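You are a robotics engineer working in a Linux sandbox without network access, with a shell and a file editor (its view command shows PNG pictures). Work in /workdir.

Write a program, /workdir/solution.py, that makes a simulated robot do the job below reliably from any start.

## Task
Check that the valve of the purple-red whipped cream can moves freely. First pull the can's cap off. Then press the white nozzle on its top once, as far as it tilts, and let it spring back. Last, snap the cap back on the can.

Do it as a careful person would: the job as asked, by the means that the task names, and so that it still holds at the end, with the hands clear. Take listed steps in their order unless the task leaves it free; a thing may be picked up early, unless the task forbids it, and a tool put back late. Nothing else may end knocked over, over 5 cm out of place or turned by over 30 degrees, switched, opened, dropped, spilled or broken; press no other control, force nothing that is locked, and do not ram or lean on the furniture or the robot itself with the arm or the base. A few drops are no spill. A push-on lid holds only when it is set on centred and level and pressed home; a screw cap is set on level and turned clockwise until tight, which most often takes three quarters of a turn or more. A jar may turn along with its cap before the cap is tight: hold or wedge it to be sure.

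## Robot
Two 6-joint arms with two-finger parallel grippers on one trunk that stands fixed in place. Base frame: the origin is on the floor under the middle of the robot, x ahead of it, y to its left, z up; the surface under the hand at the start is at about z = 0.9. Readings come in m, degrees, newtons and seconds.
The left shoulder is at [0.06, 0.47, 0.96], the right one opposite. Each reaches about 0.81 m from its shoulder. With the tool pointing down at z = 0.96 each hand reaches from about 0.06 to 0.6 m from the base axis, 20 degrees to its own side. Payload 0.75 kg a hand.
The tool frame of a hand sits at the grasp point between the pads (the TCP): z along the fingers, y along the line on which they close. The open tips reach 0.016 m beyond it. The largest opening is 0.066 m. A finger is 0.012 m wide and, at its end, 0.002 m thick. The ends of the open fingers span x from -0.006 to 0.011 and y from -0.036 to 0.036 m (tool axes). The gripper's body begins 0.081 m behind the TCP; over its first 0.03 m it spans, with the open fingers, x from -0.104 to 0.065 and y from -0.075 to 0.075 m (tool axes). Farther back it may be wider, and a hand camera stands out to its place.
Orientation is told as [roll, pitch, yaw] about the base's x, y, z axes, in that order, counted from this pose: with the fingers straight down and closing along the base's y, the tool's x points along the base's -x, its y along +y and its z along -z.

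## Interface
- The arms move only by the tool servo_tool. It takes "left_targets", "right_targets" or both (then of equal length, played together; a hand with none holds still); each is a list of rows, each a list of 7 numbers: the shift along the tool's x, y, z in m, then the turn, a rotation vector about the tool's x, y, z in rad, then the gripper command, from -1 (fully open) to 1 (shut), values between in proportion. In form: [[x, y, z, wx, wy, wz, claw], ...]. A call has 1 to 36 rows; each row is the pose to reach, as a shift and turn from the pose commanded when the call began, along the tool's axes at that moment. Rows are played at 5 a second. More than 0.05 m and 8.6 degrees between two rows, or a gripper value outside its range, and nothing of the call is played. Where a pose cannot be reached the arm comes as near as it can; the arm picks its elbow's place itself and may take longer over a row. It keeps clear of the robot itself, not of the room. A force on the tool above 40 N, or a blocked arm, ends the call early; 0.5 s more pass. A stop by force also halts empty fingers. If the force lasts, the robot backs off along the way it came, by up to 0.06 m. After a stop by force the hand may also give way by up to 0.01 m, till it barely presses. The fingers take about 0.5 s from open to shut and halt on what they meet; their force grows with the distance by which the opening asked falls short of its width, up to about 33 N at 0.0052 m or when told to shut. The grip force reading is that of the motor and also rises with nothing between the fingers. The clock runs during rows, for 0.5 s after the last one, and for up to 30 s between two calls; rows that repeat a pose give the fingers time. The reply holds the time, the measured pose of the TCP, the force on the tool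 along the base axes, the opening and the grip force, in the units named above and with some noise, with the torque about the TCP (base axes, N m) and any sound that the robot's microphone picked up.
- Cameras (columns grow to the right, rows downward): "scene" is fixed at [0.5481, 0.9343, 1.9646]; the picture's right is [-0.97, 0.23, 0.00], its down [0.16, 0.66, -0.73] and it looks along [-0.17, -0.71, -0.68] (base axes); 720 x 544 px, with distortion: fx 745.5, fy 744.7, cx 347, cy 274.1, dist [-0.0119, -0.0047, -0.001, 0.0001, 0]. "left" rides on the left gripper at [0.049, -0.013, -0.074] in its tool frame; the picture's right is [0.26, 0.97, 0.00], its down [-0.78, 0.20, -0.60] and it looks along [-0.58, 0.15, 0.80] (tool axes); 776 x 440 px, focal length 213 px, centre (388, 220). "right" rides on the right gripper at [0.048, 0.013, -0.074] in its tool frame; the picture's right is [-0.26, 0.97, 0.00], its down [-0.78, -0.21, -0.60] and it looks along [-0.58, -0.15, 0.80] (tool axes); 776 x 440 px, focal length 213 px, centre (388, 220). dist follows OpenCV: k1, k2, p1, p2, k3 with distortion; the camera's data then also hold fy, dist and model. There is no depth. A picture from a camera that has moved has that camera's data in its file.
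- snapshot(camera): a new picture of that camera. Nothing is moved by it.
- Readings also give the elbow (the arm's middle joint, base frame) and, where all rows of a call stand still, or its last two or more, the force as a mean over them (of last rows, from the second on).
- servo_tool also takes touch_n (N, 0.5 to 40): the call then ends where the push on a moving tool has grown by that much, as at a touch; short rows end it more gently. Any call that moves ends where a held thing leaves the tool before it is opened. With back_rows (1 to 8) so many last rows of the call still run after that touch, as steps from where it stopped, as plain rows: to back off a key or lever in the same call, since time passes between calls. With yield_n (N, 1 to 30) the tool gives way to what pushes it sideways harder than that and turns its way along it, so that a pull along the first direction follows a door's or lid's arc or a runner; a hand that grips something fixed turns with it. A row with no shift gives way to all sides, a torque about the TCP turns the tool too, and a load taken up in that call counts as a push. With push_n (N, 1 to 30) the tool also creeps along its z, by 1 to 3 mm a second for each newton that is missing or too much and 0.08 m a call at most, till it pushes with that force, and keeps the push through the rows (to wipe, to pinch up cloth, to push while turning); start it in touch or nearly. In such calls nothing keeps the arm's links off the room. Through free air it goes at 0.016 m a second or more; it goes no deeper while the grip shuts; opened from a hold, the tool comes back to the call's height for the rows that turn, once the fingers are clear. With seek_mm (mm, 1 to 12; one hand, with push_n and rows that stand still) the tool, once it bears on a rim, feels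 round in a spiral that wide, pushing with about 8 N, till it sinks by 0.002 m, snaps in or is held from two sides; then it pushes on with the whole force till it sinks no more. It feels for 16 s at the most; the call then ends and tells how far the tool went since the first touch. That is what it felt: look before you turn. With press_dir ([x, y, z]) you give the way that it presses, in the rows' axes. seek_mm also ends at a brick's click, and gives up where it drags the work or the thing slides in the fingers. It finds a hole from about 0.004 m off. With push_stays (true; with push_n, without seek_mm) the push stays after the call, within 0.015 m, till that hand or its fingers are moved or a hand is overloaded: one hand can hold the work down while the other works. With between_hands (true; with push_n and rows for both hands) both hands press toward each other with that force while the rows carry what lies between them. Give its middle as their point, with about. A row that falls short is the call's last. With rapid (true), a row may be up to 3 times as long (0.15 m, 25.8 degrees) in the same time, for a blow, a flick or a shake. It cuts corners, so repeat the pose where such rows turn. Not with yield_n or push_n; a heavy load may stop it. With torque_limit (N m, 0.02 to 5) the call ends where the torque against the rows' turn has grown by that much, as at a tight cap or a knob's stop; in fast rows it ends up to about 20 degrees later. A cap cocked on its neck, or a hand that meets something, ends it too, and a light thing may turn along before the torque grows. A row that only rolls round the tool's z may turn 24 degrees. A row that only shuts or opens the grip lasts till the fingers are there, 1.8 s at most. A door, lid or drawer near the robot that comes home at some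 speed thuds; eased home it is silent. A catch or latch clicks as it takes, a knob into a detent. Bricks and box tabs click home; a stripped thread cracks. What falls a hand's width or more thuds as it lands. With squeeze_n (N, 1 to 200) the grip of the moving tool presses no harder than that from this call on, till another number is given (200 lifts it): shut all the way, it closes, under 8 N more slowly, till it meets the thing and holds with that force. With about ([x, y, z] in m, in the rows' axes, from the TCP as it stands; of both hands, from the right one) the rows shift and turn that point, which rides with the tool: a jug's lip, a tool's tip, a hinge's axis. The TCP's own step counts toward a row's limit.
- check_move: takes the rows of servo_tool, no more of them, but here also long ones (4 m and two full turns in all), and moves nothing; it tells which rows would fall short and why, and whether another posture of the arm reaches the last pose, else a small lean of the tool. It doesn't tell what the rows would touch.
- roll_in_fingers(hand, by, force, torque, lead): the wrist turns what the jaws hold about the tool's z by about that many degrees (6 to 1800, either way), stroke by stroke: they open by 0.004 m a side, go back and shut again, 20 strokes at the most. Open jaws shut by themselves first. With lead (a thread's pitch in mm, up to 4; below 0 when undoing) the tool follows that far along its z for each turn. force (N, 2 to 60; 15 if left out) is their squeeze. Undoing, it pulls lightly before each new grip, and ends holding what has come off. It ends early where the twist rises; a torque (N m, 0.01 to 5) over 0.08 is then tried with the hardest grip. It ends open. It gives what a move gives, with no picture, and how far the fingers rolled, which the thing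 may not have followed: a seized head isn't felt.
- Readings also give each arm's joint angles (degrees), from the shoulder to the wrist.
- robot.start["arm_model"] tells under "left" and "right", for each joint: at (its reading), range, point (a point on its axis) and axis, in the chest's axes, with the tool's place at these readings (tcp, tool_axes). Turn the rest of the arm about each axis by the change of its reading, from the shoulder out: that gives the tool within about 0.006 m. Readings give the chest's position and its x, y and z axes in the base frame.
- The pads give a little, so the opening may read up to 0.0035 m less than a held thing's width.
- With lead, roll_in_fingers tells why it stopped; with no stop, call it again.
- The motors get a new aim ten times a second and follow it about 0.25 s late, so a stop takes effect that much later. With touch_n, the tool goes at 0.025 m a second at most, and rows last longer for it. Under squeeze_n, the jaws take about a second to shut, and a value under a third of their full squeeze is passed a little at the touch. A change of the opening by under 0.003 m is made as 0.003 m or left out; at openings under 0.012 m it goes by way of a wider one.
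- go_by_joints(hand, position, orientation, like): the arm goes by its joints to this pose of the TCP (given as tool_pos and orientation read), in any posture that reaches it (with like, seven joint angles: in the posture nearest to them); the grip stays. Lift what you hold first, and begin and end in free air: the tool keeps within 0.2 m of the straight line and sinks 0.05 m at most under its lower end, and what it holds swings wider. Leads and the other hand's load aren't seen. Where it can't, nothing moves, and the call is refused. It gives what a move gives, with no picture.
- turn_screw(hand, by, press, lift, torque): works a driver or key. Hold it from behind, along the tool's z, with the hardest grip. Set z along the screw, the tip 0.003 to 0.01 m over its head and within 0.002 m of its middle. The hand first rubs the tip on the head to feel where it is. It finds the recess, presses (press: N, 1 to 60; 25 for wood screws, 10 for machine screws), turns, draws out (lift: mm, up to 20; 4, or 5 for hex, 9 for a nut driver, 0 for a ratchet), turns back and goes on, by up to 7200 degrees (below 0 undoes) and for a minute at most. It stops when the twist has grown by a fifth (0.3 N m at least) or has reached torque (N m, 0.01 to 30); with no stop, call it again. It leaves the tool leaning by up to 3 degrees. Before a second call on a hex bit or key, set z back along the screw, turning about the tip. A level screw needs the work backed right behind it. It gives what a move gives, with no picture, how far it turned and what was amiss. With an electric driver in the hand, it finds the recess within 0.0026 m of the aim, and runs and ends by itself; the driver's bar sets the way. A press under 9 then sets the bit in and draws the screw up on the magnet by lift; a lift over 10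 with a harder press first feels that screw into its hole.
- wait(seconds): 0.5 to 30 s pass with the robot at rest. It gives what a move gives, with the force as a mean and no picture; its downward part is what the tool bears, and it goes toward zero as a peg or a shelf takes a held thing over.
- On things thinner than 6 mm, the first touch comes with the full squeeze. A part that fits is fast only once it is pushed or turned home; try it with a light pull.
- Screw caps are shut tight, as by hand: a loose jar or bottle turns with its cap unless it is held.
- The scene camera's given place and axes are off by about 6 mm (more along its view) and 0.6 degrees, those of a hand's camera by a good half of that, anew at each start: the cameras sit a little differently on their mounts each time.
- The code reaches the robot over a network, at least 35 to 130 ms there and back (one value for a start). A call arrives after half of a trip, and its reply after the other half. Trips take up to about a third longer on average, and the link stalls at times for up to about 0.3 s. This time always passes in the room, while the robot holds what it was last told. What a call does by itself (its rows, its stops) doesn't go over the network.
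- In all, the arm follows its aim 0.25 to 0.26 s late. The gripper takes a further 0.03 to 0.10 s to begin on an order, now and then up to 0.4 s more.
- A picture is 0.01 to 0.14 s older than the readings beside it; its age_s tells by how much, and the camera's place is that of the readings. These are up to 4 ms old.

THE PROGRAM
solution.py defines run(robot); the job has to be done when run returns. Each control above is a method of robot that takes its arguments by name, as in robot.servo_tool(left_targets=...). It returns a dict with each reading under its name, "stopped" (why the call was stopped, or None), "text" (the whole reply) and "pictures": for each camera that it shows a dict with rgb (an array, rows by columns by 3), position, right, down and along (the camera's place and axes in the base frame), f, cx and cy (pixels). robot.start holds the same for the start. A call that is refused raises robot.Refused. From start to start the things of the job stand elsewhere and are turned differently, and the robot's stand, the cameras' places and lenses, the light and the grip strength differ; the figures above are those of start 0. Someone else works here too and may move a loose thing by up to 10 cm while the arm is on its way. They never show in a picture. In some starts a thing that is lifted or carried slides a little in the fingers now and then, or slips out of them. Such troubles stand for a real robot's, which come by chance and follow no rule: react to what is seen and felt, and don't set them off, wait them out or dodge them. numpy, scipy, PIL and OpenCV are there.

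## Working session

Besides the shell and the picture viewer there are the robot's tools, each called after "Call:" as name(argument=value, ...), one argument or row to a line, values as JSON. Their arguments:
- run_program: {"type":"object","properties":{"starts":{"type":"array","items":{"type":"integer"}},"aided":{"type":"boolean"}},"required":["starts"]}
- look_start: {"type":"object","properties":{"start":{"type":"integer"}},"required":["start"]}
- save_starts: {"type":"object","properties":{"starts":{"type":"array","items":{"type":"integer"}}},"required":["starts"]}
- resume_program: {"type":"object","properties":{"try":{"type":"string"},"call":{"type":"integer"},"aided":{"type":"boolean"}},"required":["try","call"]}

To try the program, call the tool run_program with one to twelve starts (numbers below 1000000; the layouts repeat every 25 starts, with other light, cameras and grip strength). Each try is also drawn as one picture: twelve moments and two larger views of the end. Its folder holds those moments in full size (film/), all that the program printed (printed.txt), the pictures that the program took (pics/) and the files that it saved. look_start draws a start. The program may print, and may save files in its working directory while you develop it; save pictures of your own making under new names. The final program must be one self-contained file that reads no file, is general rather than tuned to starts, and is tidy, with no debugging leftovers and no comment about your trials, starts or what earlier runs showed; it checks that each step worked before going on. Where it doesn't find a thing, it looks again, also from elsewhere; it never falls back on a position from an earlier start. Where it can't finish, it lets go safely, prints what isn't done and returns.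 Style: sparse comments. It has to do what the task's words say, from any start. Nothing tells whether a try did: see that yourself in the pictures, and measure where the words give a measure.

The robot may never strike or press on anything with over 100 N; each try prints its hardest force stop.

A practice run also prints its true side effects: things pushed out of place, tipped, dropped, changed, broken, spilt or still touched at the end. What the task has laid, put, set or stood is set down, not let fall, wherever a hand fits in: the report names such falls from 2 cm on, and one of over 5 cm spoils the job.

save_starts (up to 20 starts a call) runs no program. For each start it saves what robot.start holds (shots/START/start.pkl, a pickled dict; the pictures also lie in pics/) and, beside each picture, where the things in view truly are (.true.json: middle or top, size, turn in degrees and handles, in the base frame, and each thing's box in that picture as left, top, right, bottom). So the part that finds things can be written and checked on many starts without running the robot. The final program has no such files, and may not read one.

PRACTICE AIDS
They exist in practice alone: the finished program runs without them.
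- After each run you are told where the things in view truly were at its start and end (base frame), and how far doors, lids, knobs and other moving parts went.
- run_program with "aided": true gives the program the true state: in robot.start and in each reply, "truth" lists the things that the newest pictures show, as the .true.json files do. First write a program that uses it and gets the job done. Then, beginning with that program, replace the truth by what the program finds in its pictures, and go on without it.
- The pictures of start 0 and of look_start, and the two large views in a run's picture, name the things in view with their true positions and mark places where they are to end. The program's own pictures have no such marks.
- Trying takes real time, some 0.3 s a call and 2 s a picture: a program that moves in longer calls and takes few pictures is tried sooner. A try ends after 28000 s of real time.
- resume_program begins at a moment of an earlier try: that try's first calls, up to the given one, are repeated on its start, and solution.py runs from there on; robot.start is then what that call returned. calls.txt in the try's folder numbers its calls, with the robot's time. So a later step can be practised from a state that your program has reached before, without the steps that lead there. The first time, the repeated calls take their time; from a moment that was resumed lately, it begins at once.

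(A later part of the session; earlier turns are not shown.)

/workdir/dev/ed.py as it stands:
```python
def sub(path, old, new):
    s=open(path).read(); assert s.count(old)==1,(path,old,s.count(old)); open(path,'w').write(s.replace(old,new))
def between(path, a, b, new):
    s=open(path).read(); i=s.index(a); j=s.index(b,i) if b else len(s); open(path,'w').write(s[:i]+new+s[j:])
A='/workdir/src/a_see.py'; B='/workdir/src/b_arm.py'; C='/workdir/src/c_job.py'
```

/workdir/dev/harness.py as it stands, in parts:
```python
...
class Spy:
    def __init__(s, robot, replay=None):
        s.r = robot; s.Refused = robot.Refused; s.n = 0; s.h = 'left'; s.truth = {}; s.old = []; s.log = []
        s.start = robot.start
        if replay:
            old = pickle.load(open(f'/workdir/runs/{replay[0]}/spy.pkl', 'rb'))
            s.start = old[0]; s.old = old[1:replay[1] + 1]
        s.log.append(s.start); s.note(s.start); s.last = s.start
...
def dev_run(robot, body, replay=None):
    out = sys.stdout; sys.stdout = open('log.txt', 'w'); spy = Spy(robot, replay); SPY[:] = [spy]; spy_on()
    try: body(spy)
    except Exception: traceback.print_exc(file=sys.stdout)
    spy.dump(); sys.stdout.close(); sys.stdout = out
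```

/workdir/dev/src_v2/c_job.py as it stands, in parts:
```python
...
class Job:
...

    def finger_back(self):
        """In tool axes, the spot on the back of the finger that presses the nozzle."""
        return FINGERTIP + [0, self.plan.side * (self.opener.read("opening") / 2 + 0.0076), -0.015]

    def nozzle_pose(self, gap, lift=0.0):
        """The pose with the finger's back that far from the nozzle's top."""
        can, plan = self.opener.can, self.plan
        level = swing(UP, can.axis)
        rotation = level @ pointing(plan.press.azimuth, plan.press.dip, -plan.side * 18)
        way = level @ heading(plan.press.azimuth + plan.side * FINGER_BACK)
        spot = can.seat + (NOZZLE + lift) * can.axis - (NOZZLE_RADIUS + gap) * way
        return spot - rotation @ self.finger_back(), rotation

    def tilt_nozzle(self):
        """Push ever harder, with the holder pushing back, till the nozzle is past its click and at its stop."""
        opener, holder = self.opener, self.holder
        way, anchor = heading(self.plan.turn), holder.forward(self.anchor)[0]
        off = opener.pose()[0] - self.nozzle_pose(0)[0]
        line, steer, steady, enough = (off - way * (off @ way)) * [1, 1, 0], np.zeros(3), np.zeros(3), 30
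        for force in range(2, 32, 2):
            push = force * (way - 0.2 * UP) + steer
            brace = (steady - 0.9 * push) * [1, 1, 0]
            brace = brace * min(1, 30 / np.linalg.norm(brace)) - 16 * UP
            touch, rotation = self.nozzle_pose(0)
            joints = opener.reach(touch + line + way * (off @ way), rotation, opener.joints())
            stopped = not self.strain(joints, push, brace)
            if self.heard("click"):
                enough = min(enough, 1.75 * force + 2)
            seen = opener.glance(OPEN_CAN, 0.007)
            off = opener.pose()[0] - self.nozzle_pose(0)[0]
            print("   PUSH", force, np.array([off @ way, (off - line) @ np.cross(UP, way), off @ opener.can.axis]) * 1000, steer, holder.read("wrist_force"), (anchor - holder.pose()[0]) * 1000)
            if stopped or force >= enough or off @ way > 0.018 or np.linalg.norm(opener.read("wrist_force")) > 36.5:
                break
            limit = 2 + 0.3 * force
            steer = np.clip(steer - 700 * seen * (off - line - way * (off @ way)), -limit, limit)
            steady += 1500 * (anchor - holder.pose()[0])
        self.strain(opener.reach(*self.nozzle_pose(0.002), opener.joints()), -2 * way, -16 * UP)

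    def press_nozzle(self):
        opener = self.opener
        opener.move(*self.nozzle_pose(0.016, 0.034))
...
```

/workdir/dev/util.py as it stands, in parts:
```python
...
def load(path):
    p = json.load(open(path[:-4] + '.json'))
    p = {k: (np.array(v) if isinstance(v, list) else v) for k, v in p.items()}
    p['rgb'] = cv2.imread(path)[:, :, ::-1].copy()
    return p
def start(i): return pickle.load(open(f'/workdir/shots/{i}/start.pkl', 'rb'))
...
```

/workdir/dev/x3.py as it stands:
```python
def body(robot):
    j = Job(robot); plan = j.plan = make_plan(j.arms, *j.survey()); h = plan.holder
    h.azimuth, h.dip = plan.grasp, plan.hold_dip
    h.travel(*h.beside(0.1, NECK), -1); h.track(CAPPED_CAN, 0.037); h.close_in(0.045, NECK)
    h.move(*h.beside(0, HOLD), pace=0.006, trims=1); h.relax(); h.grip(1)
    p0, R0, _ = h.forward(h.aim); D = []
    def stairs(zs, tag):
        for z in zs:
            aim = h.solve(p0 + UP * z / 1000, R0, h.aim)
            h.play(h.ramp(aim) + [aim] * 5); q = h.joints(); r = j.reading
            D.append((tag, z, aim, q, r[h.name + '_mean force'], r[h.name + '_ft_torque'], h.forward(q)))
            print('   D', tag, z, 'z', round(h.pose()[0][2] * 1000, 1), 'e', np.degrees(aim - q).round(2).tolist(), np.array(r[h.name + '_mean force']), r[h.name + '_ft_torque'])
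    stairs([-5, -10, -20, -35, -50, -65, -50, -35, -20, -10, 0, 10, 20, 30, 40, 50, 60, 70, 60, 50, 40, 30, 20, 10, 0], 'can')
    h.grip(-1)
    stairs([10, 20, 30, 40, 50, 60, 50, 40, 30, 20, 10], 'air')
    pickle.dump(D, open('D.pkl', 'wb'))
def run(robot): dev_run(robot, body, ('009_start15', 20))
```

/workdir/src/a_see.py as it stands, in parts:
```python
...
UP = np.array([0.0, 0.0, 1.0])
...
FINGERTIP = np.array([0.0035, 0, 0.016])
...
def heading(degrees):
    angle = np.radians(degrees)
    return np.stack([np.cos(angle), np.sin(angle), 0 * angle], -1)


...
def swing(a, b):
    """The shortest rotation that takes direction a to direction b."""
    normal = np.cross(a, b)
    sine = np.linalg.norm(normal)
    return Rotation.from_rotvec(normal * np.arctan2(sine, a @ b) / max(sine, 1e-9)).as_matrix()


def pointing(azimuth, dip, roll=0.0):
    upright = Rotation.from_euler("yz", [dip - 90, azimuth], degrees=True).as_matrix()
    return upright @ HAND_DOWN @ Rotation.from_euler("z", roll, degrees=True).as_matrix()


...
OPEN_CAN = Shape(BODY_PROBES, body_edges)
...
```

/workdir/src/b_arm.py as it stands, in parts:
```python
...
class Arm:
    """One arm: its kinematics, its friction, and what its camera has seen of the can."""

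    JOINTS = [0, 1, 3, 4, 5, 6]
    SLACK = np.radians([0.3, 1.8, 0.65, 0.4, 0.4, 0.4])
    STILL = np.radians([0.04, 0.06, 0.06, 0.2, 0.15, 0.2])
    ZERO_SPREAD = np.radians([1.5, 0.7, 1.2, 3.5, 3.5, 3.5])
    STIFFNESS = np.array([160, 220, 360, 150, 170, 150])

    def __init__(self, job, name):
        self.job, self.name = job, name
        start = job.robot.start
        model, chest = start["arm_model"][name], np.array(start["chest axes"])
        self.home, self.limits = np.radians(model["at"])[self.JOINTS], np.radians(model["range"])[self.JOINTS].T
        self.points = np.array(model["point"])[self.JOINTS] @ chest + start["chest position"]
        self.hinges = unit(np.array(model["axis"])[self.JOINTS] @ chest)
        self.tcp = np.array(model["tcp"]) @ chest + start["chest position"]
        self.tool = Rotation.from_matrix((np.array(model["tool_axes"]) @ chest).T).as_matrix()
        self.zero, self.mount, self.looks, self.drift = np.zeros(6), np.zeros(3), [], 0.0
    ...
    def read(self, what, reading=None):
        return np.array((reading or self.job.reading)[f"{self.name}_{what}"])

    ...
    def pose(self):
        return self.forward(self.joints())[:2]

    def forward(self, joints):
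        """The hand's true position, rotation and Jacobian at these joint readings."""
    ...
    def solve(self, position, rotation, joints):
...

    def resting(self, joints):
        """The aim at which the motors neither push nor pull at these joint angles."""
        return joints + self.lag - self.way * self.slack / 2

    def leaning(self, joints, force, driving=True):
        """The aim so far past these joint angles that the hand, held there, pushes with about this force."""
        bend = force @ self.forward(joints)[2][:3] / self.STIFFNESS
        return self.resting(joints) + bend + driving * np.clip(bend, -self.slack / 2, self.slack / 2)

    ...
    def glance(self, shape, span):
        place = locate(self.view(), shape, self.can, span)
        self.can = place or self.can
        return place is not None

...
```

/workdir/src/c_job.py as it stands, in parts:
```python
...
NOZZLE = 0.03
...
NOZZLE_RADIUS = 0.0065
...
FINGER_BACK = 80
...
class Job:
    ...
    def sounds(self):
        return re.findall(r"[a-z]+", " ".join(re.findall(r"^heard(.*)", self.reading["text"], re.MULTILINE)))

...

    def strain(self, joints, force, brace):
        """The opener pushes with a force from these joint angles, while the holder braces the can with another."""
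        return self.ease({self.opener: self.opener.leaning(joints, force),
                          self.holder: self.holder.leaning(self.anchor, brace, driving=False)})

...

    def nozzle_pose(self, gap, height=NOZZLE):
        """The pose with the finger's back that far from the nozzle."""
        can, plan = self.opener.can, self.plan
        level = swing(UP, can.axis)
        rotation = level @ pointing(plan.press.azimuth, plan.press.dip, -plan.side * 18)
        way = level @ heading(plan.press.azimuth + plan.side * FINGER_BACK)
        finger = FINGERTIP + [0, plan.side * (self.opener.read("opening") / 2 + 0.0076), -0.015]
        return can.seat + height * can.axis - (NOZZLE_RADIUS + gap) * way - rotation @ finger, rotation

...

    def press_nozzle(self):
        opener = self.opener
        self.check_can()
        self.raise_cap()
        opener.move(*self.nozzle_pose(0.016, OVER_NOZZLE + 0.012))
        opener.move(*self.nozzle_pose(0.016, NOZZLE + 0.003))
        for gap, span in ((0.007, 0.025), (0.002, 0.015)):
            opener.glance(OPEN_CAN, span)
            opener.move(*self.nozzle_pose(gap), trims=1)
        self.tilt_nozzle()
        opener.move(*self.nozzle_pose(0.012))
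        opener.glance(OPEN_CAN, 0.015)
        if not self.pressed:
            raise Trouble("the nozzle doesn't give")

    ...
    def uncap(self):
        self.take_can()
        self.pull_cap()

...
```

```bash
cd /workdir && cp -r src dev/src_v4 && python3 - <<'E'
exec(open('/workdir/dev/ed.py').read())
sub(B,'''    STIFFNESS = np.array([160, 220, 360, 150, 170, 150])
''','''    STIFFNESS = np.array([160, 220, 360, 150, 170, 150])
    # The waist and the wrist, whose friction is small.
    NIMBLE = np.array([1, 0, 0, 1, 1, 1])
''')
sub(B,'''    def resting(self, joints):
''','''    def nudged(self, shift):
        """The joint angles that come near to this small shift with the shoulder and the elbow at rest."""
        joints = self.joints()
        jacobian = self.forward(joints)[2] * self.NIMBLE * np.repeat([1, 0.03], 3)[:, None]
        return joints + np.linalg.solve(jacobian.T @ jacobian + 1e-4 * np.eye(6), shift @ jacobian[:3])

    def resting(self, joints):
''')
sub(C,'''    def strain(self, joints, force, brace):''','''    def strain(self, joints, force, brace, driving=True):''')
sub(C,'self.opener.leaning(joints, force),','self.opener.leaning(joints, force, driving),')
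between(C,'    def nozzle_pose(','    def press_nozzle(','''    def finger_back(self):
        return FINGERTIP + [0, self.plan.side * (self.opener.read("opening") / 2 + 0.0076), -0.015]

    def nozzle_pose(self, gap, height=NOZZLE):
        """The pose with the finger's back that far from the nozzle."""
        can, plan = self.opener.can, self.plan
        level = swing(UP, can.axis)
        rotation = level @ pointing(plan.press.azimuth, plan.press.dip, -plan.side * 18)
        way = level @ heading(plan.press.azimuth + plan.side * FINGER_BACK)
        return can.seat + height * can.axis - (NOZZLE_RADIUS + gap) * way - rotation @ self.finger_back(), rotation

    def past_touch(self):
        """How far the finger's back is from where it first touches the nozzle."""
        (position, rotation), (touch, turned) = self.opener.pose(), self.nozzle_pose(0)
        return position - touch + (rotation - turned) @ self.finger_back()

    def tilt_nozzle(self):
        """Push ever harder, with the holder pushing back, till the nozzle is at its stop."""
        opener, holder = self.opener, self.holder
        way, anchor, before = heading(self.plan.turn), holder.forward(self.anchor)[0], opener.joints()
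        off = self.past_touch()
        line, steady, depths, clicked = (off - way * (off @ way)) * [1, 1, 0], np.zeros(3), [-1, -1], 10
        for force in range(2, 35, 2):
            brace = steady * [1, 1, 0] - 0.8 * force * way
            brace = brace * min(1, 26 / np.linalg.norm(brace)) - 16 * UP
            joints = opener.nudged(line + way * (off @ way) - off)
            stopped = not self.strain(joints, force * (way - 0.2 * UP), brace, Arm.NIMBLE)
            if "click" in self.sounds() and not self.pressed:
                self.pressed, clicked = True, force
            opener.glance(OPEN_CAN, 0.007)
            off = self.past_touch()
            depths.append(off @ way)
            print("   PUSH", force, np.array([off @ way, (off - line) @ np.cross(UP, way), off @ opener.can.axis]) * 1000, np.degrees(opener.joints() - before), holder.read("wrist_force"), (anchor - holder.pose()[0]) * 1000)
            stalled = (self.pressed or depths[-1] > 0.006) and depths[-1] - depths[-3] < 0.0003
            if stopped or depths[-1] > 0.018 or (stalled and force > 1.6 * clicked):
                break
            steady += 1500 * (anchor - holder.pose()[0])
        # A click can go unheard, but a finger that came to rest this deep has tilted the nozzle.
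        self.pressed = self.pressed or 0.006 < max(depths) < 0.013
        self.strain(before, -way, -16 * UP, Arm.NIMBLE)

''')
sub('/workdir/dev/harness.py',"""        if replay:
""","""        if replay == 'auto':
            replay = None
            for name, n in [l.split() for l in open('/workdir/dev/replay.txt')] if robot.start['clock'] > 0 else []:
                o = pickle.load(open(f'/workdir/runs/{name}/spy.pkl', 'rb'))[int(n)]
                if np.allclose(o['left_tool_pos'] + o['right_tool_pos'], list(robot.start['left_tool_pos']) + list(robot.start['right_tool_pos']), atol=3e-4): replay = name, int(n)
            assert replay or robot.start['clock'] == 0
        if replay:
""")
open('/workdir/dev/x3.py','w').write('''def body(robot):
    job = Job(robot); job.uncap(); job.press_nozzle()
def run(robot): dev_run(robot, body, 'auto')
''')
E
for s in 28 29 35 26 33; do grep -B4 -m1 "tilt_nozzle [lr] t" runs/028_start$s/log.txt | cut -c1-60 | grep "^#"; done
cat > dev/pr.sh <<'E'
#!/bin/bash
grep "PLAN" /workdir/runs/$1/log.txt | cut -c1-200 | sed 's/\[ */[/g; s/  */ /g'
grep "tilt_nozzle [lr] t\|PUSH" /workdir/runs/$1/log.txt | sed 's/\[ */[/g; s/  */ /g; s/[a-z_]*.tilt_nozzle//; s/ t=[0-9.]* p=[^]]*\]//; s/op=[0-9.]*//; s/can=\[[^]]*\]//; s/cap=[^]]*\][^ ]*//; s/\. / /g; s/\.\]/]/g' | paste -d' ' - - | cut -c1-${2:-170}
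E
```

```text
#50 press_nozzle/move l t=57.6 p=[ 579.6    5.2 1119.7] F=[ 
#51 press_nozzle/move l t=59.0 p=[ 579.3    4.8 1108.4] F=[ 
#52 press_nozzle/tilt_nozzle l t=60.3 p=[ 576.2    2.5 1115.
#46 press_nozzle/move l t=55.1 p=[ 386.4   -9.5 1103.2] F=[ 
#47 press_nozzle/move l t=56.3 p=[ 386.9   -9.1 1103.2] F=[ 
#48 press_nozzle/tilt_nozzle l t=57.5 p=[ 389.    -6.8 1103.
#46 press_nozzle/move r t=54.8 p=[ 361.    -9.8 1107.5] F=[ 
#47 press_nozzle/move r t=56.0 p=[ 361.7   -9.2 1109. ] F=[ 
#48 press_nozzle/tilt_nozzle r t=57.2 p=[ 364.2  -10.6 1109.
#44 press_nozzle/glance snap left
#45 press_nozzle/move l t=56.2 p=[ 468.8  -51.1 1107.2] F=[-
#46 press_nozzle/tilt_nozzle l t=57.4 p=[ 467.1  -53.7 1108.
#42 press_nozzle/move l t=48.2 p=[ 450.1   24.4 1109.5] F=[-
#43 press_nozzle/move l t=49.3 p=[ 452.1   24.3 1110.9] F=[-
#44 press_nozzle/tilt_nozzle l t=50.5 p=[ 455.    26.5 1111.
```

```bash
cd /workdir && cat mk.sh && wc -l src/*.py && cat src/b_arm.py
```

```text
#!/bin/bash
cd /workdir; cat src/a_see.py src/b_arm.py src/c_job.py > solution.py
[ -n "$1" ] && cat dev/harness.py dev/$1.py >> solution.py
python3 -c "import ast;ast.parse(open('solution.py').read())"
  319 src/a_see.py
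  237 src/b_arm.py
  435 src/c_job.py
  991 total


def into(pose, place):
    return Place((place.seat - pose[0]) @ pose[1], place.axis @ pose[1])


def out_of(pose, place):
    return Place(pose[0] + pose[1] @ place.seat, pose[1] @ place.axis)


class Arm:
    """One arm: its kinematics, its friction, and what its camera has seen of the can."""

    JOINTS = [0, 1, 3, 4, 5, 6]
    SLACK = np.radians([0.3, 1.8, 0.65, 0.4, 0.4, 0.4])
    STILL = np.radians([0.04, 0.06, 0.06, 0.2, 0.15, 0.2])
    ZERO_SPREAD = np.radians([1.5, 0.7, 1.2, 3.5, 3.5, 3.5])
    STIFFNESS = np.array([160, 220, 360, 150, 170, 150])
    # The waist and the wrist, whose friction is small.
    NIMBLE = np.array([1, 0, 0, 1, 1, 1])

    def __init__(self, job, name):
        self.job, self.name = job, name
        start = job.robot.start
        model, chest = start["arm_model"][name], np.array(start["chest axes"])
        self.home, self.limits = np.radians(model["at"])[self.JOINTS], np.radians(model["range"])[self.JOINTS].T
        self.points = np.array(model["point"])[self.JOINTS] @ chest + start["chest position"]
        self.hinges = unit(np.array(model["axis"])[self.JOINTS] @ chest)
        self.tcp = np.array(model["tcp"]) @ chest + start["chest position"]
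        self.tool = Rotation.from_matrix((np.array(model["tool_axes"]) @ chest).T).as_matrix()
        self.zero, self.mount, self.looks, self.drift = np.zeros(6), np.zeros(3), [], 0.0
        self.lag, self.way, self.slack = np.zeros(6), np.ones(6), self.SLACK
        self.aim, self.claw = self.joints(), -1.0
        self.can = self.azimuth = self.dip = None

    def read(self, what, reading=None):
        return np.array((reading or self.job.reading)[f"{self.name}_{what}"])

    def read_pose(self, reading=None):
        turn = Rotation.from_euler("xyz", self.read("orientation", reading), degrees=True)
        return self.read("tool_pos", reading), turn.as_matrix() @ HAND_DOWN

    def joints(self):
        coarse = np.radians(self.read("joint angles"))[self.JOINTS]
        fine = self.solve(*self.read_pose(), coarse - self.zero)
        return coarse if fine is None else fine + self.zero

    def pose(self):
        return self.forward(self.joints())[:2]

    def forward(self, joints):
        """The hand's true position, rotation and Jacobian at these joint readings."""
        turn, shift, points, hinges = np.eye(3), np.zeros(3), [], []
        steps = Rotation.from_rotvec(self.hinges * (joints + self.zero - self.home)[:, None]).as_matrix()
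        for hinge, point, step in zip(self.hinges, self.points, steps):
            points.append(turn @ point + shift)
            hinges.append(turn @ hinge)
            shift, turn = shift + turn @ (point - step @ point), turn @ step
        position = turn @ self.tcp + shift
        return position, turn @ self.tool, np.hstack([np.cross(hinges, position - np.array(points)), hinges]).T

    def solve(self, position, rotation, joints):
        for _ in range(30):
            at, turned, jacobian = self.forward(joints)
            error = np.r_[position - at, Rotation.from_matrix(rotation @ turned.T).as_rotvec()]
            if np.abs(error).max() < 2e-5:
                return joints
            step = np.linalg.solve(jacobian.T @ jacobian + 1e-5 * np.eye(6), jacobian.T @ error)
            joints = np.clip(joints + step * min(1, 0.4 / np.abs(step).max()), *self.limits)
        return None

    def reach(self, position, rotation, joints):
        joints = self.solve(position, rotation, joints)
        if joints is None:
            raise Trouble(f"the {self.name} hand can't reach that far")
        return joints

    def posture(self, position, rotation, wrist):
        """A first guess at the joints for a pose, with the elbow up and the wrist bent down (1) or up (-1)."""
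        waist = bearing(position - 0.2 * rotation[:, 2] - self.points[0]) * self.hinges[0, 2]
        return np.radians([waist, 0, 110, 0, 35 * wrist, 0])

    def go(self, aim):
        before, (position, rotation, _) = self.joints(), self.forward(aim - self.zero)
        self.job.call("go_by_joints", hand=self.name, position=position.tolist(),
                      orientation=Rotation.from_matrix(rotation @ HAND_DOWN).as_euler("xyz", degrees=True).tolist(),
                      like=np.insert(np.degrees(aim), 2, 0).tolist())
        if self.job.reading["stopped"]:
            raise Stopped(f"the {self.name} hand met something")
        reached = self.joints()
        self.aim, self.lag, self.way = aim, aim - reached, np.where(reached < before, -1, 1)

    def travel(self, position, rotation, wrist):
        aim = self.reach(position, rotation, self.posture(position, rotation, wrist))
        try:
            self.go(aim)
        except self.job.robot.Refused:
            self.go(0.75 * aim + 0.25 * self.joints())
            self.go(aim)

    def rows(self, aims):
        origin, axes, _ = self.forward(self.aim - self.zero)
        rows = []
        for aim in aims:
            position, rotation, _ = self.forward(aim - self.zero)
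            turn = Rotation.from_matrix(axes.T @ rotation).as_rotvec()
            rows.append([*((position - origin) @ axes).tolist(), *turn.tolist(), self.claw])
        return rows

    def play(self, aims):
        return self.job.play({self: aims})

    def ramp(self, aim, pace=0.015):
        stretch = np.abs(self.forward(aim)[2] @ (aim - self.aim))
        count = int(np.ceil(max(np.linalg.norm(stretch[:3]) / pace, np.linalg.norm(stretch[3:]) / 0.1, 1)))
        return list(np.linspace(self.aim, aim, count + 1)[1:])

    def grip(self, claw, weight=0):
        self.relax(weight)
        self.claw = claw
        self.play([self.aim] * 4)
        return self.read("opening")

    def follow(self, path):
        """Lead the joints along a path through free air, taking up the slack of each one that turns round."""
        way, aims, led = self.way, [], np.zeros(6, bool)
        for last, joints in zip(path, path[1:]):
            going = np.abs(joints - last) * len(path) > 2 * self.STILL
            way, led = np.where(going, np.sign(joints - last), way), led | going
            lag = self.lag + (way - self.way) * self.slack / 2
            aims = aims or self.ramp(np.where(led, last + lag, self.aim), 0.025)
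            aims.append(np.where(led, joints + lag, self.aim))
        if not self.play(aims + aims[-1:]):
            raise Stopped(f"the {self.name} hand was stopped")
        reached = self.joints()
        stuck = np.abs(reached - path[0]) < 0.2 * np.abs(path[-1] - path[0])
        lag = np.where(led, self.aim - reached + stuck * way * 0.05 * self.SLACK, self.lag)
        slack = np.clip((self.slack + np.abs(lag - self.lag)) / 2, 0.3 * self.SLACK, 2 * self.SLACK)
        self.lag, self.way, self.slack = lag, way, np.where(way == self.way, self.slack, slack)

    def move(self, position, rotation, pace=0.012, trims=0):
        origin, axes = self.pose()
        turn = Rotation.from_matrix(axes.T @ rotation).as_rotvec()
        count = max(np.linalg.norm(position - origin) / pace, np.linalg.norm(turn) / 0.08)
        path = [self.joints()]
        if np.linalg.norm(position - origin) > 0.005 or np.linalg.norm(turn) > 0.015:
            for part in np.linspace(0, 1, min(int(count), 27) + 2)[1:]:
                step = Rotation.from_rotvec(turn * part).as_matrix()
                path.append(self.reach(origin + (position - origin) * part, axes @ step, path[-1]))
            self.follow(path)
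        for _ in range(trims):
            miss, joints = position - self.pose()[0], self.joints()
            step = np.r_[0.8 * np.linalg.solve(self.forward(joints)[2][:3, :3], miss), 0, 0, 0]
            if np.linalg.norm(miss) > 0.0008 and (np.abs(step) > self.STILL).any():
                self.follow([joints, joints + step])

    def nudged(self, shift):
        """The joint angles that come near to this small shift with the shoulder and the elbow at rest."""
        joints = self.joints()
        jacobian = self.forward(joints)[2] * self.NIMBLE * np.repeat([1, 0.03], 3)[:, None]
        return joints + np.linalg.solve(jacobian.T @ jacobian + 1e-4 * np.eye(6), shift @ jacobian[:3])

    def resting(self, joints):
        """The aim at which the motors neither push nor pull at these joint angles."""
        return joints + self.lag - self.way * self.slack / 2

    def leaning(self, joints, force, driving=True):
        """The aim so far past these joint angles that the hand, held there, pushes with about this force."""
        bend = force @ self.forward(joints)[2][:3] / self.STIFFNESS
        return self.resting(joints) + bend + driving * np.clip(bend, -self.slack / 2, self.slack / 2)

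    def relax(self, weight=0):
        self.job.ease({self: self.leaning(self.joints(), -weight * UP, driving=False)})

    def view(self, picture=None):
        view = View(picture or self.job.picture(self.name))
        camera = Place(view.eye + self.mount @ view.axes, view.axes)
        (read_position, read_rotation), (position, rotation) = self.read_pose(), self.pose()
        view.eye = position + (camera.seat - read_position) @ read_rotation @ rotation.T
        view.axes = view.axes @ read_rotation @ rotation.T
        return view

    def calibrate(self):
        """Fit the joints' zero errors so that all looks show the free can upright, on the counter and in one place."""
        def places(zero):
            found = [out_of(self.forward(joints + zero - self.zero), seen) for joints, seen in self.looks]
            return np.array(found).transpose(1, 0, 2)

        def misfit(zero):
            seats, axes = places(zero)
            jumps = 4 * np.arctan(np.diff(seats, axis=0) / 0.008)
            return np.r_[zero / self.ZERO_SPREAD, axes[:, :2].ravel() / 0.02, jumps.ravel(),
                         (seats[:, 2] - COUNTER - SEAT) / 0.008]

        seen = into(self.pose(), self.can)
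        self.looks.append((self.joints(), seen))
        self.zero = least_squares(misfit, self.zero, x_scale=self.ZERO_SPREAD).x
        self.can = out_of(self.pose(), seen)
        self.drift = np.linalg.norm(places(self.zero)[0] - self.can.seat, axis=1).max()

    def beside(self, back, height):
        """The pose with the pads that far short of the can's axis and that high over the cap's seat."""
        level = swing(UP, self.can.axis)
        rotation = level @ pointing(self.azimuth, self.dip)
        return self.can.seat + level @ (height * UP - back * heading(self.azimuth)) - rotation @ PAD, rotation

    def glance(self, shape, span):
        place = locate(self.view(), shape, self.can, span)
        self.can = place or self.can
        return place is not None

    def track(self, shape, span=0.015):
        if not self.glance(shape, span):
            raise Trouble("the can isn't where it was")

    def close_in(self, back, height, free):
        """Come up to the can's axis in steps, looking after each."""
        for back in (back, 0, 0, 0, 0):
            self.move(*self.beside(back, height), trims=0 if back else 2)
            self.track(CAPPED_CAN)
            if free:
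                self.calibrate()
            miss = np.abs((self.beside(0, height)[0] - self.pose()[0]) @ self.pose()[1])
            if (miss < [0.002, 0.0012, 0.003]).all():
                return
        if (miss > [0.005, 0.003, 0.006]).any():
            raise Trouble("the hand doesn't settle at the can")

    def back_off(self):
        """Open the hand, bring it up to where the can is slim, and draw it back."""
        if self.claw > 0:
            self.grip(-1)
        position, rotation = self.pose()
        position[2] = max(position[2], self.can.seat[2] + NECK)
        self.move(position, rotation, pace=0.008)
        ahead = (self.can.seat - position) @ heading(self.azimuth)
        self.move(position - max(0.13 - ahead, 0) * heading(self.azimuth), rotation)
```

```bash
cd /workdir && cat src/c_job.py
```

```text
Stance = namedtuple("Stance", "cost azimuth dip")
Plan = namedtuple("Plan", "cost holder opener take shift hold pull press side turn")

NECK = 0.006
HOLD = -0.0375
CARRY = -0.05
# The fingers pull best hooked round the cap's rim, but to push they must be clear of the can.
PULL_GRIP = 0.01
PUSH_GRIP = 0.017
NOZZLE = 0.03
OVER_NOZZLE = 0.055
NOZZLE_RADIUS = 0.0065
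# The finger's back faces this many degrees to the side of where the hand points.
FINGER_BACK = 80


def stances(arm, seat, poses, dips, wrist, spread):
    """For each way to face the can, the arm's best stance through these poses."""
    found = {}
    radial = bearing(seat - arm.points[0])
    for offset, dip in product(range(-spread, spread + 1, 8), dips):
        cost = (1.4 * offset / spread) ** 2 + ((dip - dips[0]) / 25) ** 2
        for back, height in poses:
            pose = seat + height * UP - back * heading(radial + offset), pointing(radial + offset, dip)
            joints = arm.solve(*pose, arm.posture(*pose, wrist))
            if joints is None:
                break
            _, _, elbow, forearm, bend, _ = np.degrees(joints)
            if not (33 < elbow < 158 and abs(forearm) < 75 and bend * wrist > 14):
                break
            cost += (max(70 - elbow, 0) / 20) ** 2 + (max(28 - bend * wrist, 0) / 10) ** 2
        else:
            stance = Stance(cost, radial + offset, dip)
            found[offset] = min(found.get(offset, stance), stance)
    return found.values()


def plans(holder, opener, seat, turn, shifts):
    """Ways for a finger's back to press the nozzle the way that it tilts; with shifts, the holder moves the can first."""
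    def crowding(a, b):
        return (max(98 - abs(a.azimuth - b.azimuth), 0) / 8) ** 2

    takes = stances(holder, seat, [(0.1, NECK), (0, NECK), (0, HOLD)], (0, -10), -1, 32)
    for shift in shifts or [np.zeros(3)]:
        pulls = stances(opener, seat + shift, [(0, PULL_GRIP), (0, 0.065)], (34, 42, 26), 1, 24)
        presses = stances(opener, seat + shift, [(0, NOZZLE), (0, 0.065)], (38, 48, 28), 1, 40)
        for take in takes if pulls else ():
            holds = [take]
            if shifts:
                holds = stances(holder, seat + shift, [(0, CARRY)], [take.dip], -1, 32)
            for hold in holds:
                pull = min(pulls, key=lambda pull: pull.cost + crowding(hold, pull))
                twist = hold.azimuth - take.azimuth
                cost = (take.cost + hold.cost) / 2 + pull.cost + crowding(hold, pull) + (twist / 30) ** 2
                for press, side in product(presses, (1, -1)):
                    askew = wrap(turn + twist - press.azimuth - side * FINGER_BACK)
                    total = cost + press.cost + crowding(hold, press) + (askew / 16) ** 2 + 15 * np.linalg.norm(shift)
                    yield Plan(total, holder, opener, take, shifts and shift, hold, pull, press, side, turn + twist)


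def make_plan(arms, seat, turn, nearest):
    """The easiest plan. The can is moved only if that helps much, and to no smaller x than nearest."""
    def best(shifts):
        found = (plan for pair in permutations(arms) for plan in plans(*pair, seat, turn, shifts))
        return min(found, key=lambda plan: plan.cost, default=None)

    plan = best(None)
    if plan is None or plan.cost > 5:
        inward = max(nearest, min(seat[0], 0.46)) - seat[0]
        sideways = [y for y in np.arange(-0.16, 0.17, 0.04) if abs(seat[1] + y) < max(0.1, abs(seat[1]) + 0.01)]
        moving = best([np.array([min(inward, 0), y, 0]) for y in sideways])
        if moving and (plan is None or moving.cost + 3.5 < plan.cost):
            plan = moving
    if plan is None:
        raise Trouble("the can is out of reach")
    return plan


class Job:
    STEPS = ("pull the cap off", "press the nozzle", "snap the cap back on")

    def __init__(self, robot):
        self.robot, self.reading = robot, robot.start
        self.failures = (Trouble, robot.Refused)
        self.arms = [Arm(self, name) for name in ("left", "right")]
        self.plan = self.holder = self.opener = None
        self.anchor = self.origin = self.nearest = self.cap = self.trouble = None
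        self.opened, self.pressed, self.capped = False, False, True

    def call(self, name, **arguments):
        self.reading = getattr(self.robot, name)(**arguments)
        if self.reading["stopped"]:
            for arm in self.arms:
                arm.aim = arm.resting(arm.joints())
        for sound in self.sounds():
            self.capped = {"pop": False, "snap": True}.get(sound, self.capped)

    def sounds(self):
        return re.findall(r"[a-z]+", " ".join(re.findall(r"^heard(.*)", self.reading["text"], re.MULTILINE)))

    def picture(self, camera):
        return self.robot.snapshot(camera=camera)["pictures"][camera]

    def play(self, aims):
        """Send each arm's motors through its joint aims; False if the robot stopped them early."""
        self.call("servo_tool", **{f"{arm.name}_targets": arm.rows(path) for arm, path in aims.items()})
        if not self.reading["stopped"]:
            for arm, path in aims.items():
                arm.aim = path[-1]
        return not self.reading["stopped"]

    def ease(self, aims):
        count = max(len(arm.ramp(aim)) for arm, aim in aims.items())
        return self.play({arm: [*np.linspace(arm.aim, aim, count + 1)[1:], aim, aim] for arm, aim in aims.items()})

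    def strain(self, joints, force, brace, driving=True):
        """The opener pushes with a force from these joint angles, while the holder braces the can with another."""
        return self.ease({self.opener: self.opener.leaning(joints, force, driving),
                          self.holder: self.holder.leaning(self.anchor, brace, driving=False)})

    def spot_can(self):
        """Roughly where the can stands: by the scene camera, or else by the hands' cameras turned this way and that."""
        middle = Place(np.array([0.5, 0, COUNTER + SEAT]), UP)
        rough, score = search(View(self.picture("scene")), CAPPED_CAN.probes, middle, (0.35, 0.45, 0))
        for angle, arm in product((50, 25, 75), self.arms):
            if score > 0.45:
                return rough
            azimuth = -angle * np.sign(arm.points[0, 1])
            arm.travel(arm.points[0] + 0.33 * heading(azimuth) + 0.22 * UP, pointing(azimuth, 52), 1)
            rough, score = search(arm.view(), CAPPED_CAN.probes, middle, (0.35, 0.45, 0.025), (-4, 0, 4))
        raise Trouble("the can is nowhere to be seen")

    def survey(self):
        """Look at the can from close by with both hands; gives its seat and its turn."""
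        rough = self.spot_can()
        self.nearest = min(self.nearest or np.inf, rough.seat[0] - 0.03)
        for arm in self.arms:
            arm.can, arm.azimuth, arm.dip, arm.looks = rough, bearing(rough.seat - arm.points[0]), 46, []
            arm.travel(*arm.beside(0.16, 0.06), 1)
        sightings = []
        for arm in self.arms:
            picture = self.picture(arm.name)
            shots = self.robot.start["pictures"][arm.name], self.robot.start
            arm.mount = mount_error([(View(p), *arm.read_pose(r), 0.066) for p, r in (shots, (picture, self.reading))])
            place = locate(arm.view(picture), CAPPED_CAN, rough, (0.13, 0.13, 0.05), (-9, -4.5, 0, 4.5, 9))
            if place is None:
                raise Trouble("the can isn't where it was")
            arm.can = place
            arm.calibrate()
            sightings.append((arm.view(picture), arm.can))
        seat = np.mean([place.seat for _, place in sightings], 0)
        scene = View(self.picture("scene"))
        place = locate(scene, CAPPED_CAN, Place(seat, UP), (0.06, 0.06, 0.012), lean=0.003)
        return seat, label_turn(sightings + [(scene, place)] * (place is not None))

    def take_can(self):
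        plan = self.plan = make_plan(self.arms, *self.survey(), self.nearest)
        holder, opener = self.holder, self.opener = plan.holder, plan.opener
        _, holder.azimuth, holder.dip = plan.take
        _, opener.azimuth, opener.dip = plan.pull
        moving = plan.shift is not None
        position, rotation = opener.beside(0.1, PULL_GRIP + 0.016)
        opener.travel(position + (plan.shift if moving else 0), rotation, 1)
        holder.travel(*holder.beside(0.1, NECK), -1)
        for arm in (opener, holder):
            arm.track(CAPPED_CAN, 0.037)
            arm.calibrate()
        holder.close_in(0.045, NECK, free=True)
        if min(arm.drift for arm in self.arms) > 0.015:
            raise Trouble("the can has been moved")
        holder.move(*holder.beside(0, CARRY if moving else HOLD), pace=0.006, trims=1)
        self.grip_can()
        if moving:
            position, rotation = self.origin = holder.pose()
            twist = Rotation.from_euler("z", plan.hold.azimuth - plan.take.azimuth, degrees=True).as_matrix()
            self.carry(position + plan.shift, twist @ rotation)
        self.anchor = holder.joints()
        self.ease({holder: holder.leaning(self.anchor, -16 * UP, driving=False)})

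    def grip_can(self):
        self.holder.grip(1)
        self.check_can()

    def check_can(self):
        if self.holder.read("opening") < 0.057:
            raise Trouble("the can isn't between the fingers")

    def carry(self, goal, turned):
        """Carry the can just clear of the counter till the holder has this pose, gripping anew if it slips."""
        holder = self.holder
        start = holder.pose()
        try:
            for _ in range(4):
                position, rotation = holder.pose()
                try:
                    holder.move(position + 0.02 * UP, rotation, pace=0.006, trims=1)
                    holder.move(goal + 0.014 * UP, turned, pace=0.008, trims=1)
                    return holder.move(goal - 0.004 * UP, turned, pace=0.004)
                except Stopped:
                    holder.grip(-1)
                    position, rotation = holder.pose()
                    holder.move(np.r_[position[:2], goal[2]], rotation, pace=0.005, trims=1)
                    self.grip_can()
            raise Trouble("the can keeps slipping")
        finally:
            position, rotation = holder.pose()
            holder.azimuth += wrap(bearing(rotation[:, 2]) - bearing(start[1][:, 2]))
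            for arm in self.arms:
                arm.can = Place(arm.can.seat + (position - start[0]) * [1, 1, 0], arm.can.axis)

    def let_go(self):
        """Take both hands away, with the can back where it was taken from."""
        if self.cap and not self.capped:
            self.attempt(self.set_cap_on, lambda: not self.cap, 2)
        if self.opener:
            self.opener.back_off()
            if self.origin:
                origin, self.origin = self.origin, None
                self.holder.relax()
                self.carry(*origin)
            self.holder.back_off()
        self.holder = self.opener = self.anchor = self.cap = None

    def take_cap(self, back, height):
        opener = self.opener
        opener.track(CAPPED_CAN, 0.025)
        opener.close_in(back, height, free=False)
        if not 0.029 < opener.grip(1) < 0.039:
            opener.grip(-1)
            raise Trouble("the cap isn't between the fingers")
        opener.glance(CAPPED_CAN, 0.007)
        self.cap = into(opener.pose(), opener.can)

    def leave_cap(self):
        self.opener.grip(-1, weight=6)
        self.opener.relax()
        self.cap = None

    def tug(self, forces):
        """Pull ever harder, till the cap comes off or the fingers slide up it."""
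        opener = self.opener
        joints, start = opener.joints(), opener.pose()[0]
        for force in forces:
            stopped = not self.strain(joints, force * opener.can.axis, -max(force + 2, 16) * UP)
            if stopped or not self.capped or (opener.pose()[0] - start)[2] > 0.008:
                break
        self.call("wait", seconds=0.5)
        if self.capped:
            self.check_cap(with_can=True)
            self.capped = self.cap_miss()[2] < 0.004

    def pull_cap(self):
        for back, lower in ((0.04, 0), (0, 0.002), (0, 0.004)):
            self.take_cap(back, PULL_GRIP - lower)
            self.tug((8, 12, 16, 20, 24, 28))
            if not self.capped:
                self.opened = True
                return
            self.leave_cap()
        raise Trouble("the cap doesn't come off")

    def check_cap(self, with_can=False):
        """See that the cap is still in the fingers, and how it sits there now."""
        opener = self.opener
        if opener.read("opening") < 0.02:
            self.cap = None
            raise Dropped("the cap has slipped out of the fingers")
        view = opener.view()
        place = locate(view, LONE_CAP, out_of(opener.pose(), self.cap), 0.019, lean=0.1)
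        if place is not None:
            self.cap = into(opener.pose(), place)
        print("   CAP", self.cap.seat * 1000, np.degrees(self.cap.axis), opener.read("opening"))
        if with_can:
            opener.can = locate(view, OPEN_CAN, opener.can, 0.012) or opener.can

    def cap_pose(self, height):
        """The pose that holds the cap level, that high over its seat."""
        can, rotation = self.opener.can, self.opener.beside(0, 0)[1]
        rotation = swing(rotation @ self.cap.axis, can.axis) @ rotation
        return can.seat + height * can.axis - rotation @ self.cap.seat, rotation

    def cap_miss(self):
        return out_of(self.opener.pose(), self.cap).seat - self.opener.can.seat

    def raise_cap(self):
        """Go straight up till the cap and the fingers can pass over the nozzle."""
        opener = self.opener
        for _ in range(3):
            position, rotation = opener.pose()
            short = OVER_NOZZLE - min(self.cap_miss()[2], (position - opener.can.seat)[2] - 0.012)
            if short < 0.006:
                return
            opener.move(position + short * UP, rotation)
            self.check_cap()

    def finger_back(self):
        return FINGERTIP + [0, self.plan.side * (self.opener.read("opening") / 2 + 0.0076), -0.015]

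    def nozzle_pose(self, gap, height=NOZZLE):
        """The pose with the finger's back that far from the nozzle."""
        can, plan = self.opener.can, self.plan
        level = swing(UP, can.axis)
        rotation = level @ pointing(plan.press.azimuth, plan.press.dip, -plan.side * 18)
        way = level @ heading(plan.press.azimuth + plan.side * FINGER_BACK)
        return can.seat + height * can.axis - (NOZZLE_RADIUS + gap) * way - rotation @ self.finger_back(), rotation

    def past_touch(self):
        """How far the finger's back is from where it first touches the nozzle."""
        (position, rotation), (touch, turned) = self.opener.pose(), self.nozzle_pose(0)
        return position - touch + (rotation - turned) @ self.finger_back()

    def tilt_nozzle(self):
        """Push ever harder, with the holder pushing back, till the nozzle is at its stop."""
        opener, holder = self.opener, self.holder
        way, anchor, before = heading(self.plan.turn), holder.forward(self.anchor)[0], opener.joints()
        off = self.past_touch()
        line, steady, depths, clicked = (off - way * (off @ way)) * [1, 1, 0], np.zeros(3), [-1, -1], 10
        for force in range(2, 35, 2):
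            brace = steady * [1, 1, 0] - 0.8 * force * way
            brace = brace * min(1, 26 / np.linalg.norm(brace)) - 16 * UP
            joints = opener.nudged(line + way * (off @ way) - off)
            stopped = not self.strain(joints, force * (way - 0.2 * UP), brace, Arm.NIMBLE)
            if "click" in self.sounds() and not self.pressed:
                self.pressed, clicked = True, force
            opener.glance(OPEN_CAN, 0.007)
            off = self.past_touch()
            depths.append(off @ way)
            print("   PUSH", force, np.array([off @ way, (off - line) @ np.cross(UP, way), off @ opener.can.axis]) * 1000, np.degrees(opener.joints() - before), holder.read("wrist_force"), (anchor - holder.pose()[0]) * 1000)
            stalled = (self.pressed or depths[-1] > 0.006) and depths[-1] - depths[-3] < 0.0003
            if stopped or depths[-1] > 0.018 or (stalled and force > 1.6 * clicked):
                break
            steady += 1500 * (anchor - holder.pose()[0])
        # A click can go unheard, but a finger that came to rest this deep has tilted the nozzle.
        self.pressed = self.pressed or 0.006 < max(depths) < 0.013
        self.strain(before, -way, -16 * UP, Arm.NIMBLE)

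    def press_nozzle(self):
        opener = self.opener
        self.check_can()
        self.raise_cap()
        opener.move(*self.nozzle_pose(0.016, OVER_NOZZLE + 0.012))
        opener.move(*self.nozzle_pose(0.016, NOZZLE + 0.003))
        for gap, span in ((0.007, 0.025), (0.002, 0.015)):
            opener.glance(OPEN_CAN, span)
            opener.move(*self.nozzle_pose(gap), trims=1)
        self.tilt_nozzle()
        opener.move(*self.nozzle_pose(0.012))
        opener.glance(OPEN_CAN, 0.015)
        if not self.pressed:
            raise Trouble("the nozzle doesn't give")

    def lower_cap(self, heights=()):
        """Bring the cap down by these heights, looking after each, till it is centred just over its seat."""
        opener = self.opener
        for height in (*heights, 0.002, 0.002, 0.002, 0.002):
            miss = self.cap_miss()
            print("   MISS", miss * 1000)
            if np.linalg.norm(miss[:2]) < 0.0012 and miss[2] < 0.0035:
                return
            opener.move(*self.cap_pose(height), pace=0.008, trims=2 if height < 0.01 else 0)
            self.check_cap(with_can=True)

    def set_cap_on(self):
        self.raise_cap()
        self.opener.move(*self.cap_pose(OVER_NOZZLE), trims=1)
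        self.check_cap()
        self.lower_cap((0.02, 0.004))
        self.leave_cap()

    def push_home(self):
        opener = self.opener
        for force in (3, 8, 13, 18, 23, 27, 31):
            stopped = not self.strain(opener.joints(), -force * opener.can.axis, -10 * UP)
            print("   MISS", self.cap_miss() * 1000)
            if self.capped:
                return
            if stopped or np.linalg.norm(self.cap_miss()[:2]) > 0.003:
                break
        # A snap can go unheard, so try the cap with a light pull.
        self.capped = True
        self.tug((4, 7))

    def snap_cap(self):
        self.check_can()
        if self.cap:
            self.set_cap_on()
        if not self.capped:
            self.take_cap(0, PUSH_GRIP)
            self.check_cap(with_can=True)
            self.lower_cap()
            self.push_home()
            if self.capped:
                self.leave_cap()
        if not self.capped:
            raise Trouble("the cap doesn't snap on")

    def attempt(self, step, done, tries, between=None):
        for _ in range(tries):
            try:
                step()
            except self.failures as trouble:
                self.trouble = trouble
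                print("   NOTE", step.__name__, repr(trouble))
            if done():
                return
            if between:
                between()

    def uncap(self):
        self.take_can()
        self.pull_cap()

    def work(self):
        self.attempt(self.uncap, lambda: self.opened, 6, self.let_go)
        if self.opened:
            self.attempt(self.press_nozzle, lambda: self.pressed, 3)
            self.attempt(self.snap_cap, lambda: self.capped, 5)

    def undone(self):
        done = self.opened, self.pressed, self.opened and self.capped
        return [step for step, done in zip(self.STEPS, done) if not done]


def run(robot):
    job = Job(robot)
    for part in (job.work, job.let_go):
        try:
            part()
        except Exception as trouble:
            job.trouble = trouble
            print("   NOTE", traceback.format_exc())
    if job.undone():
        print(f"Not done: {', '.join(job.undone())} ({job.trouble}).")
```

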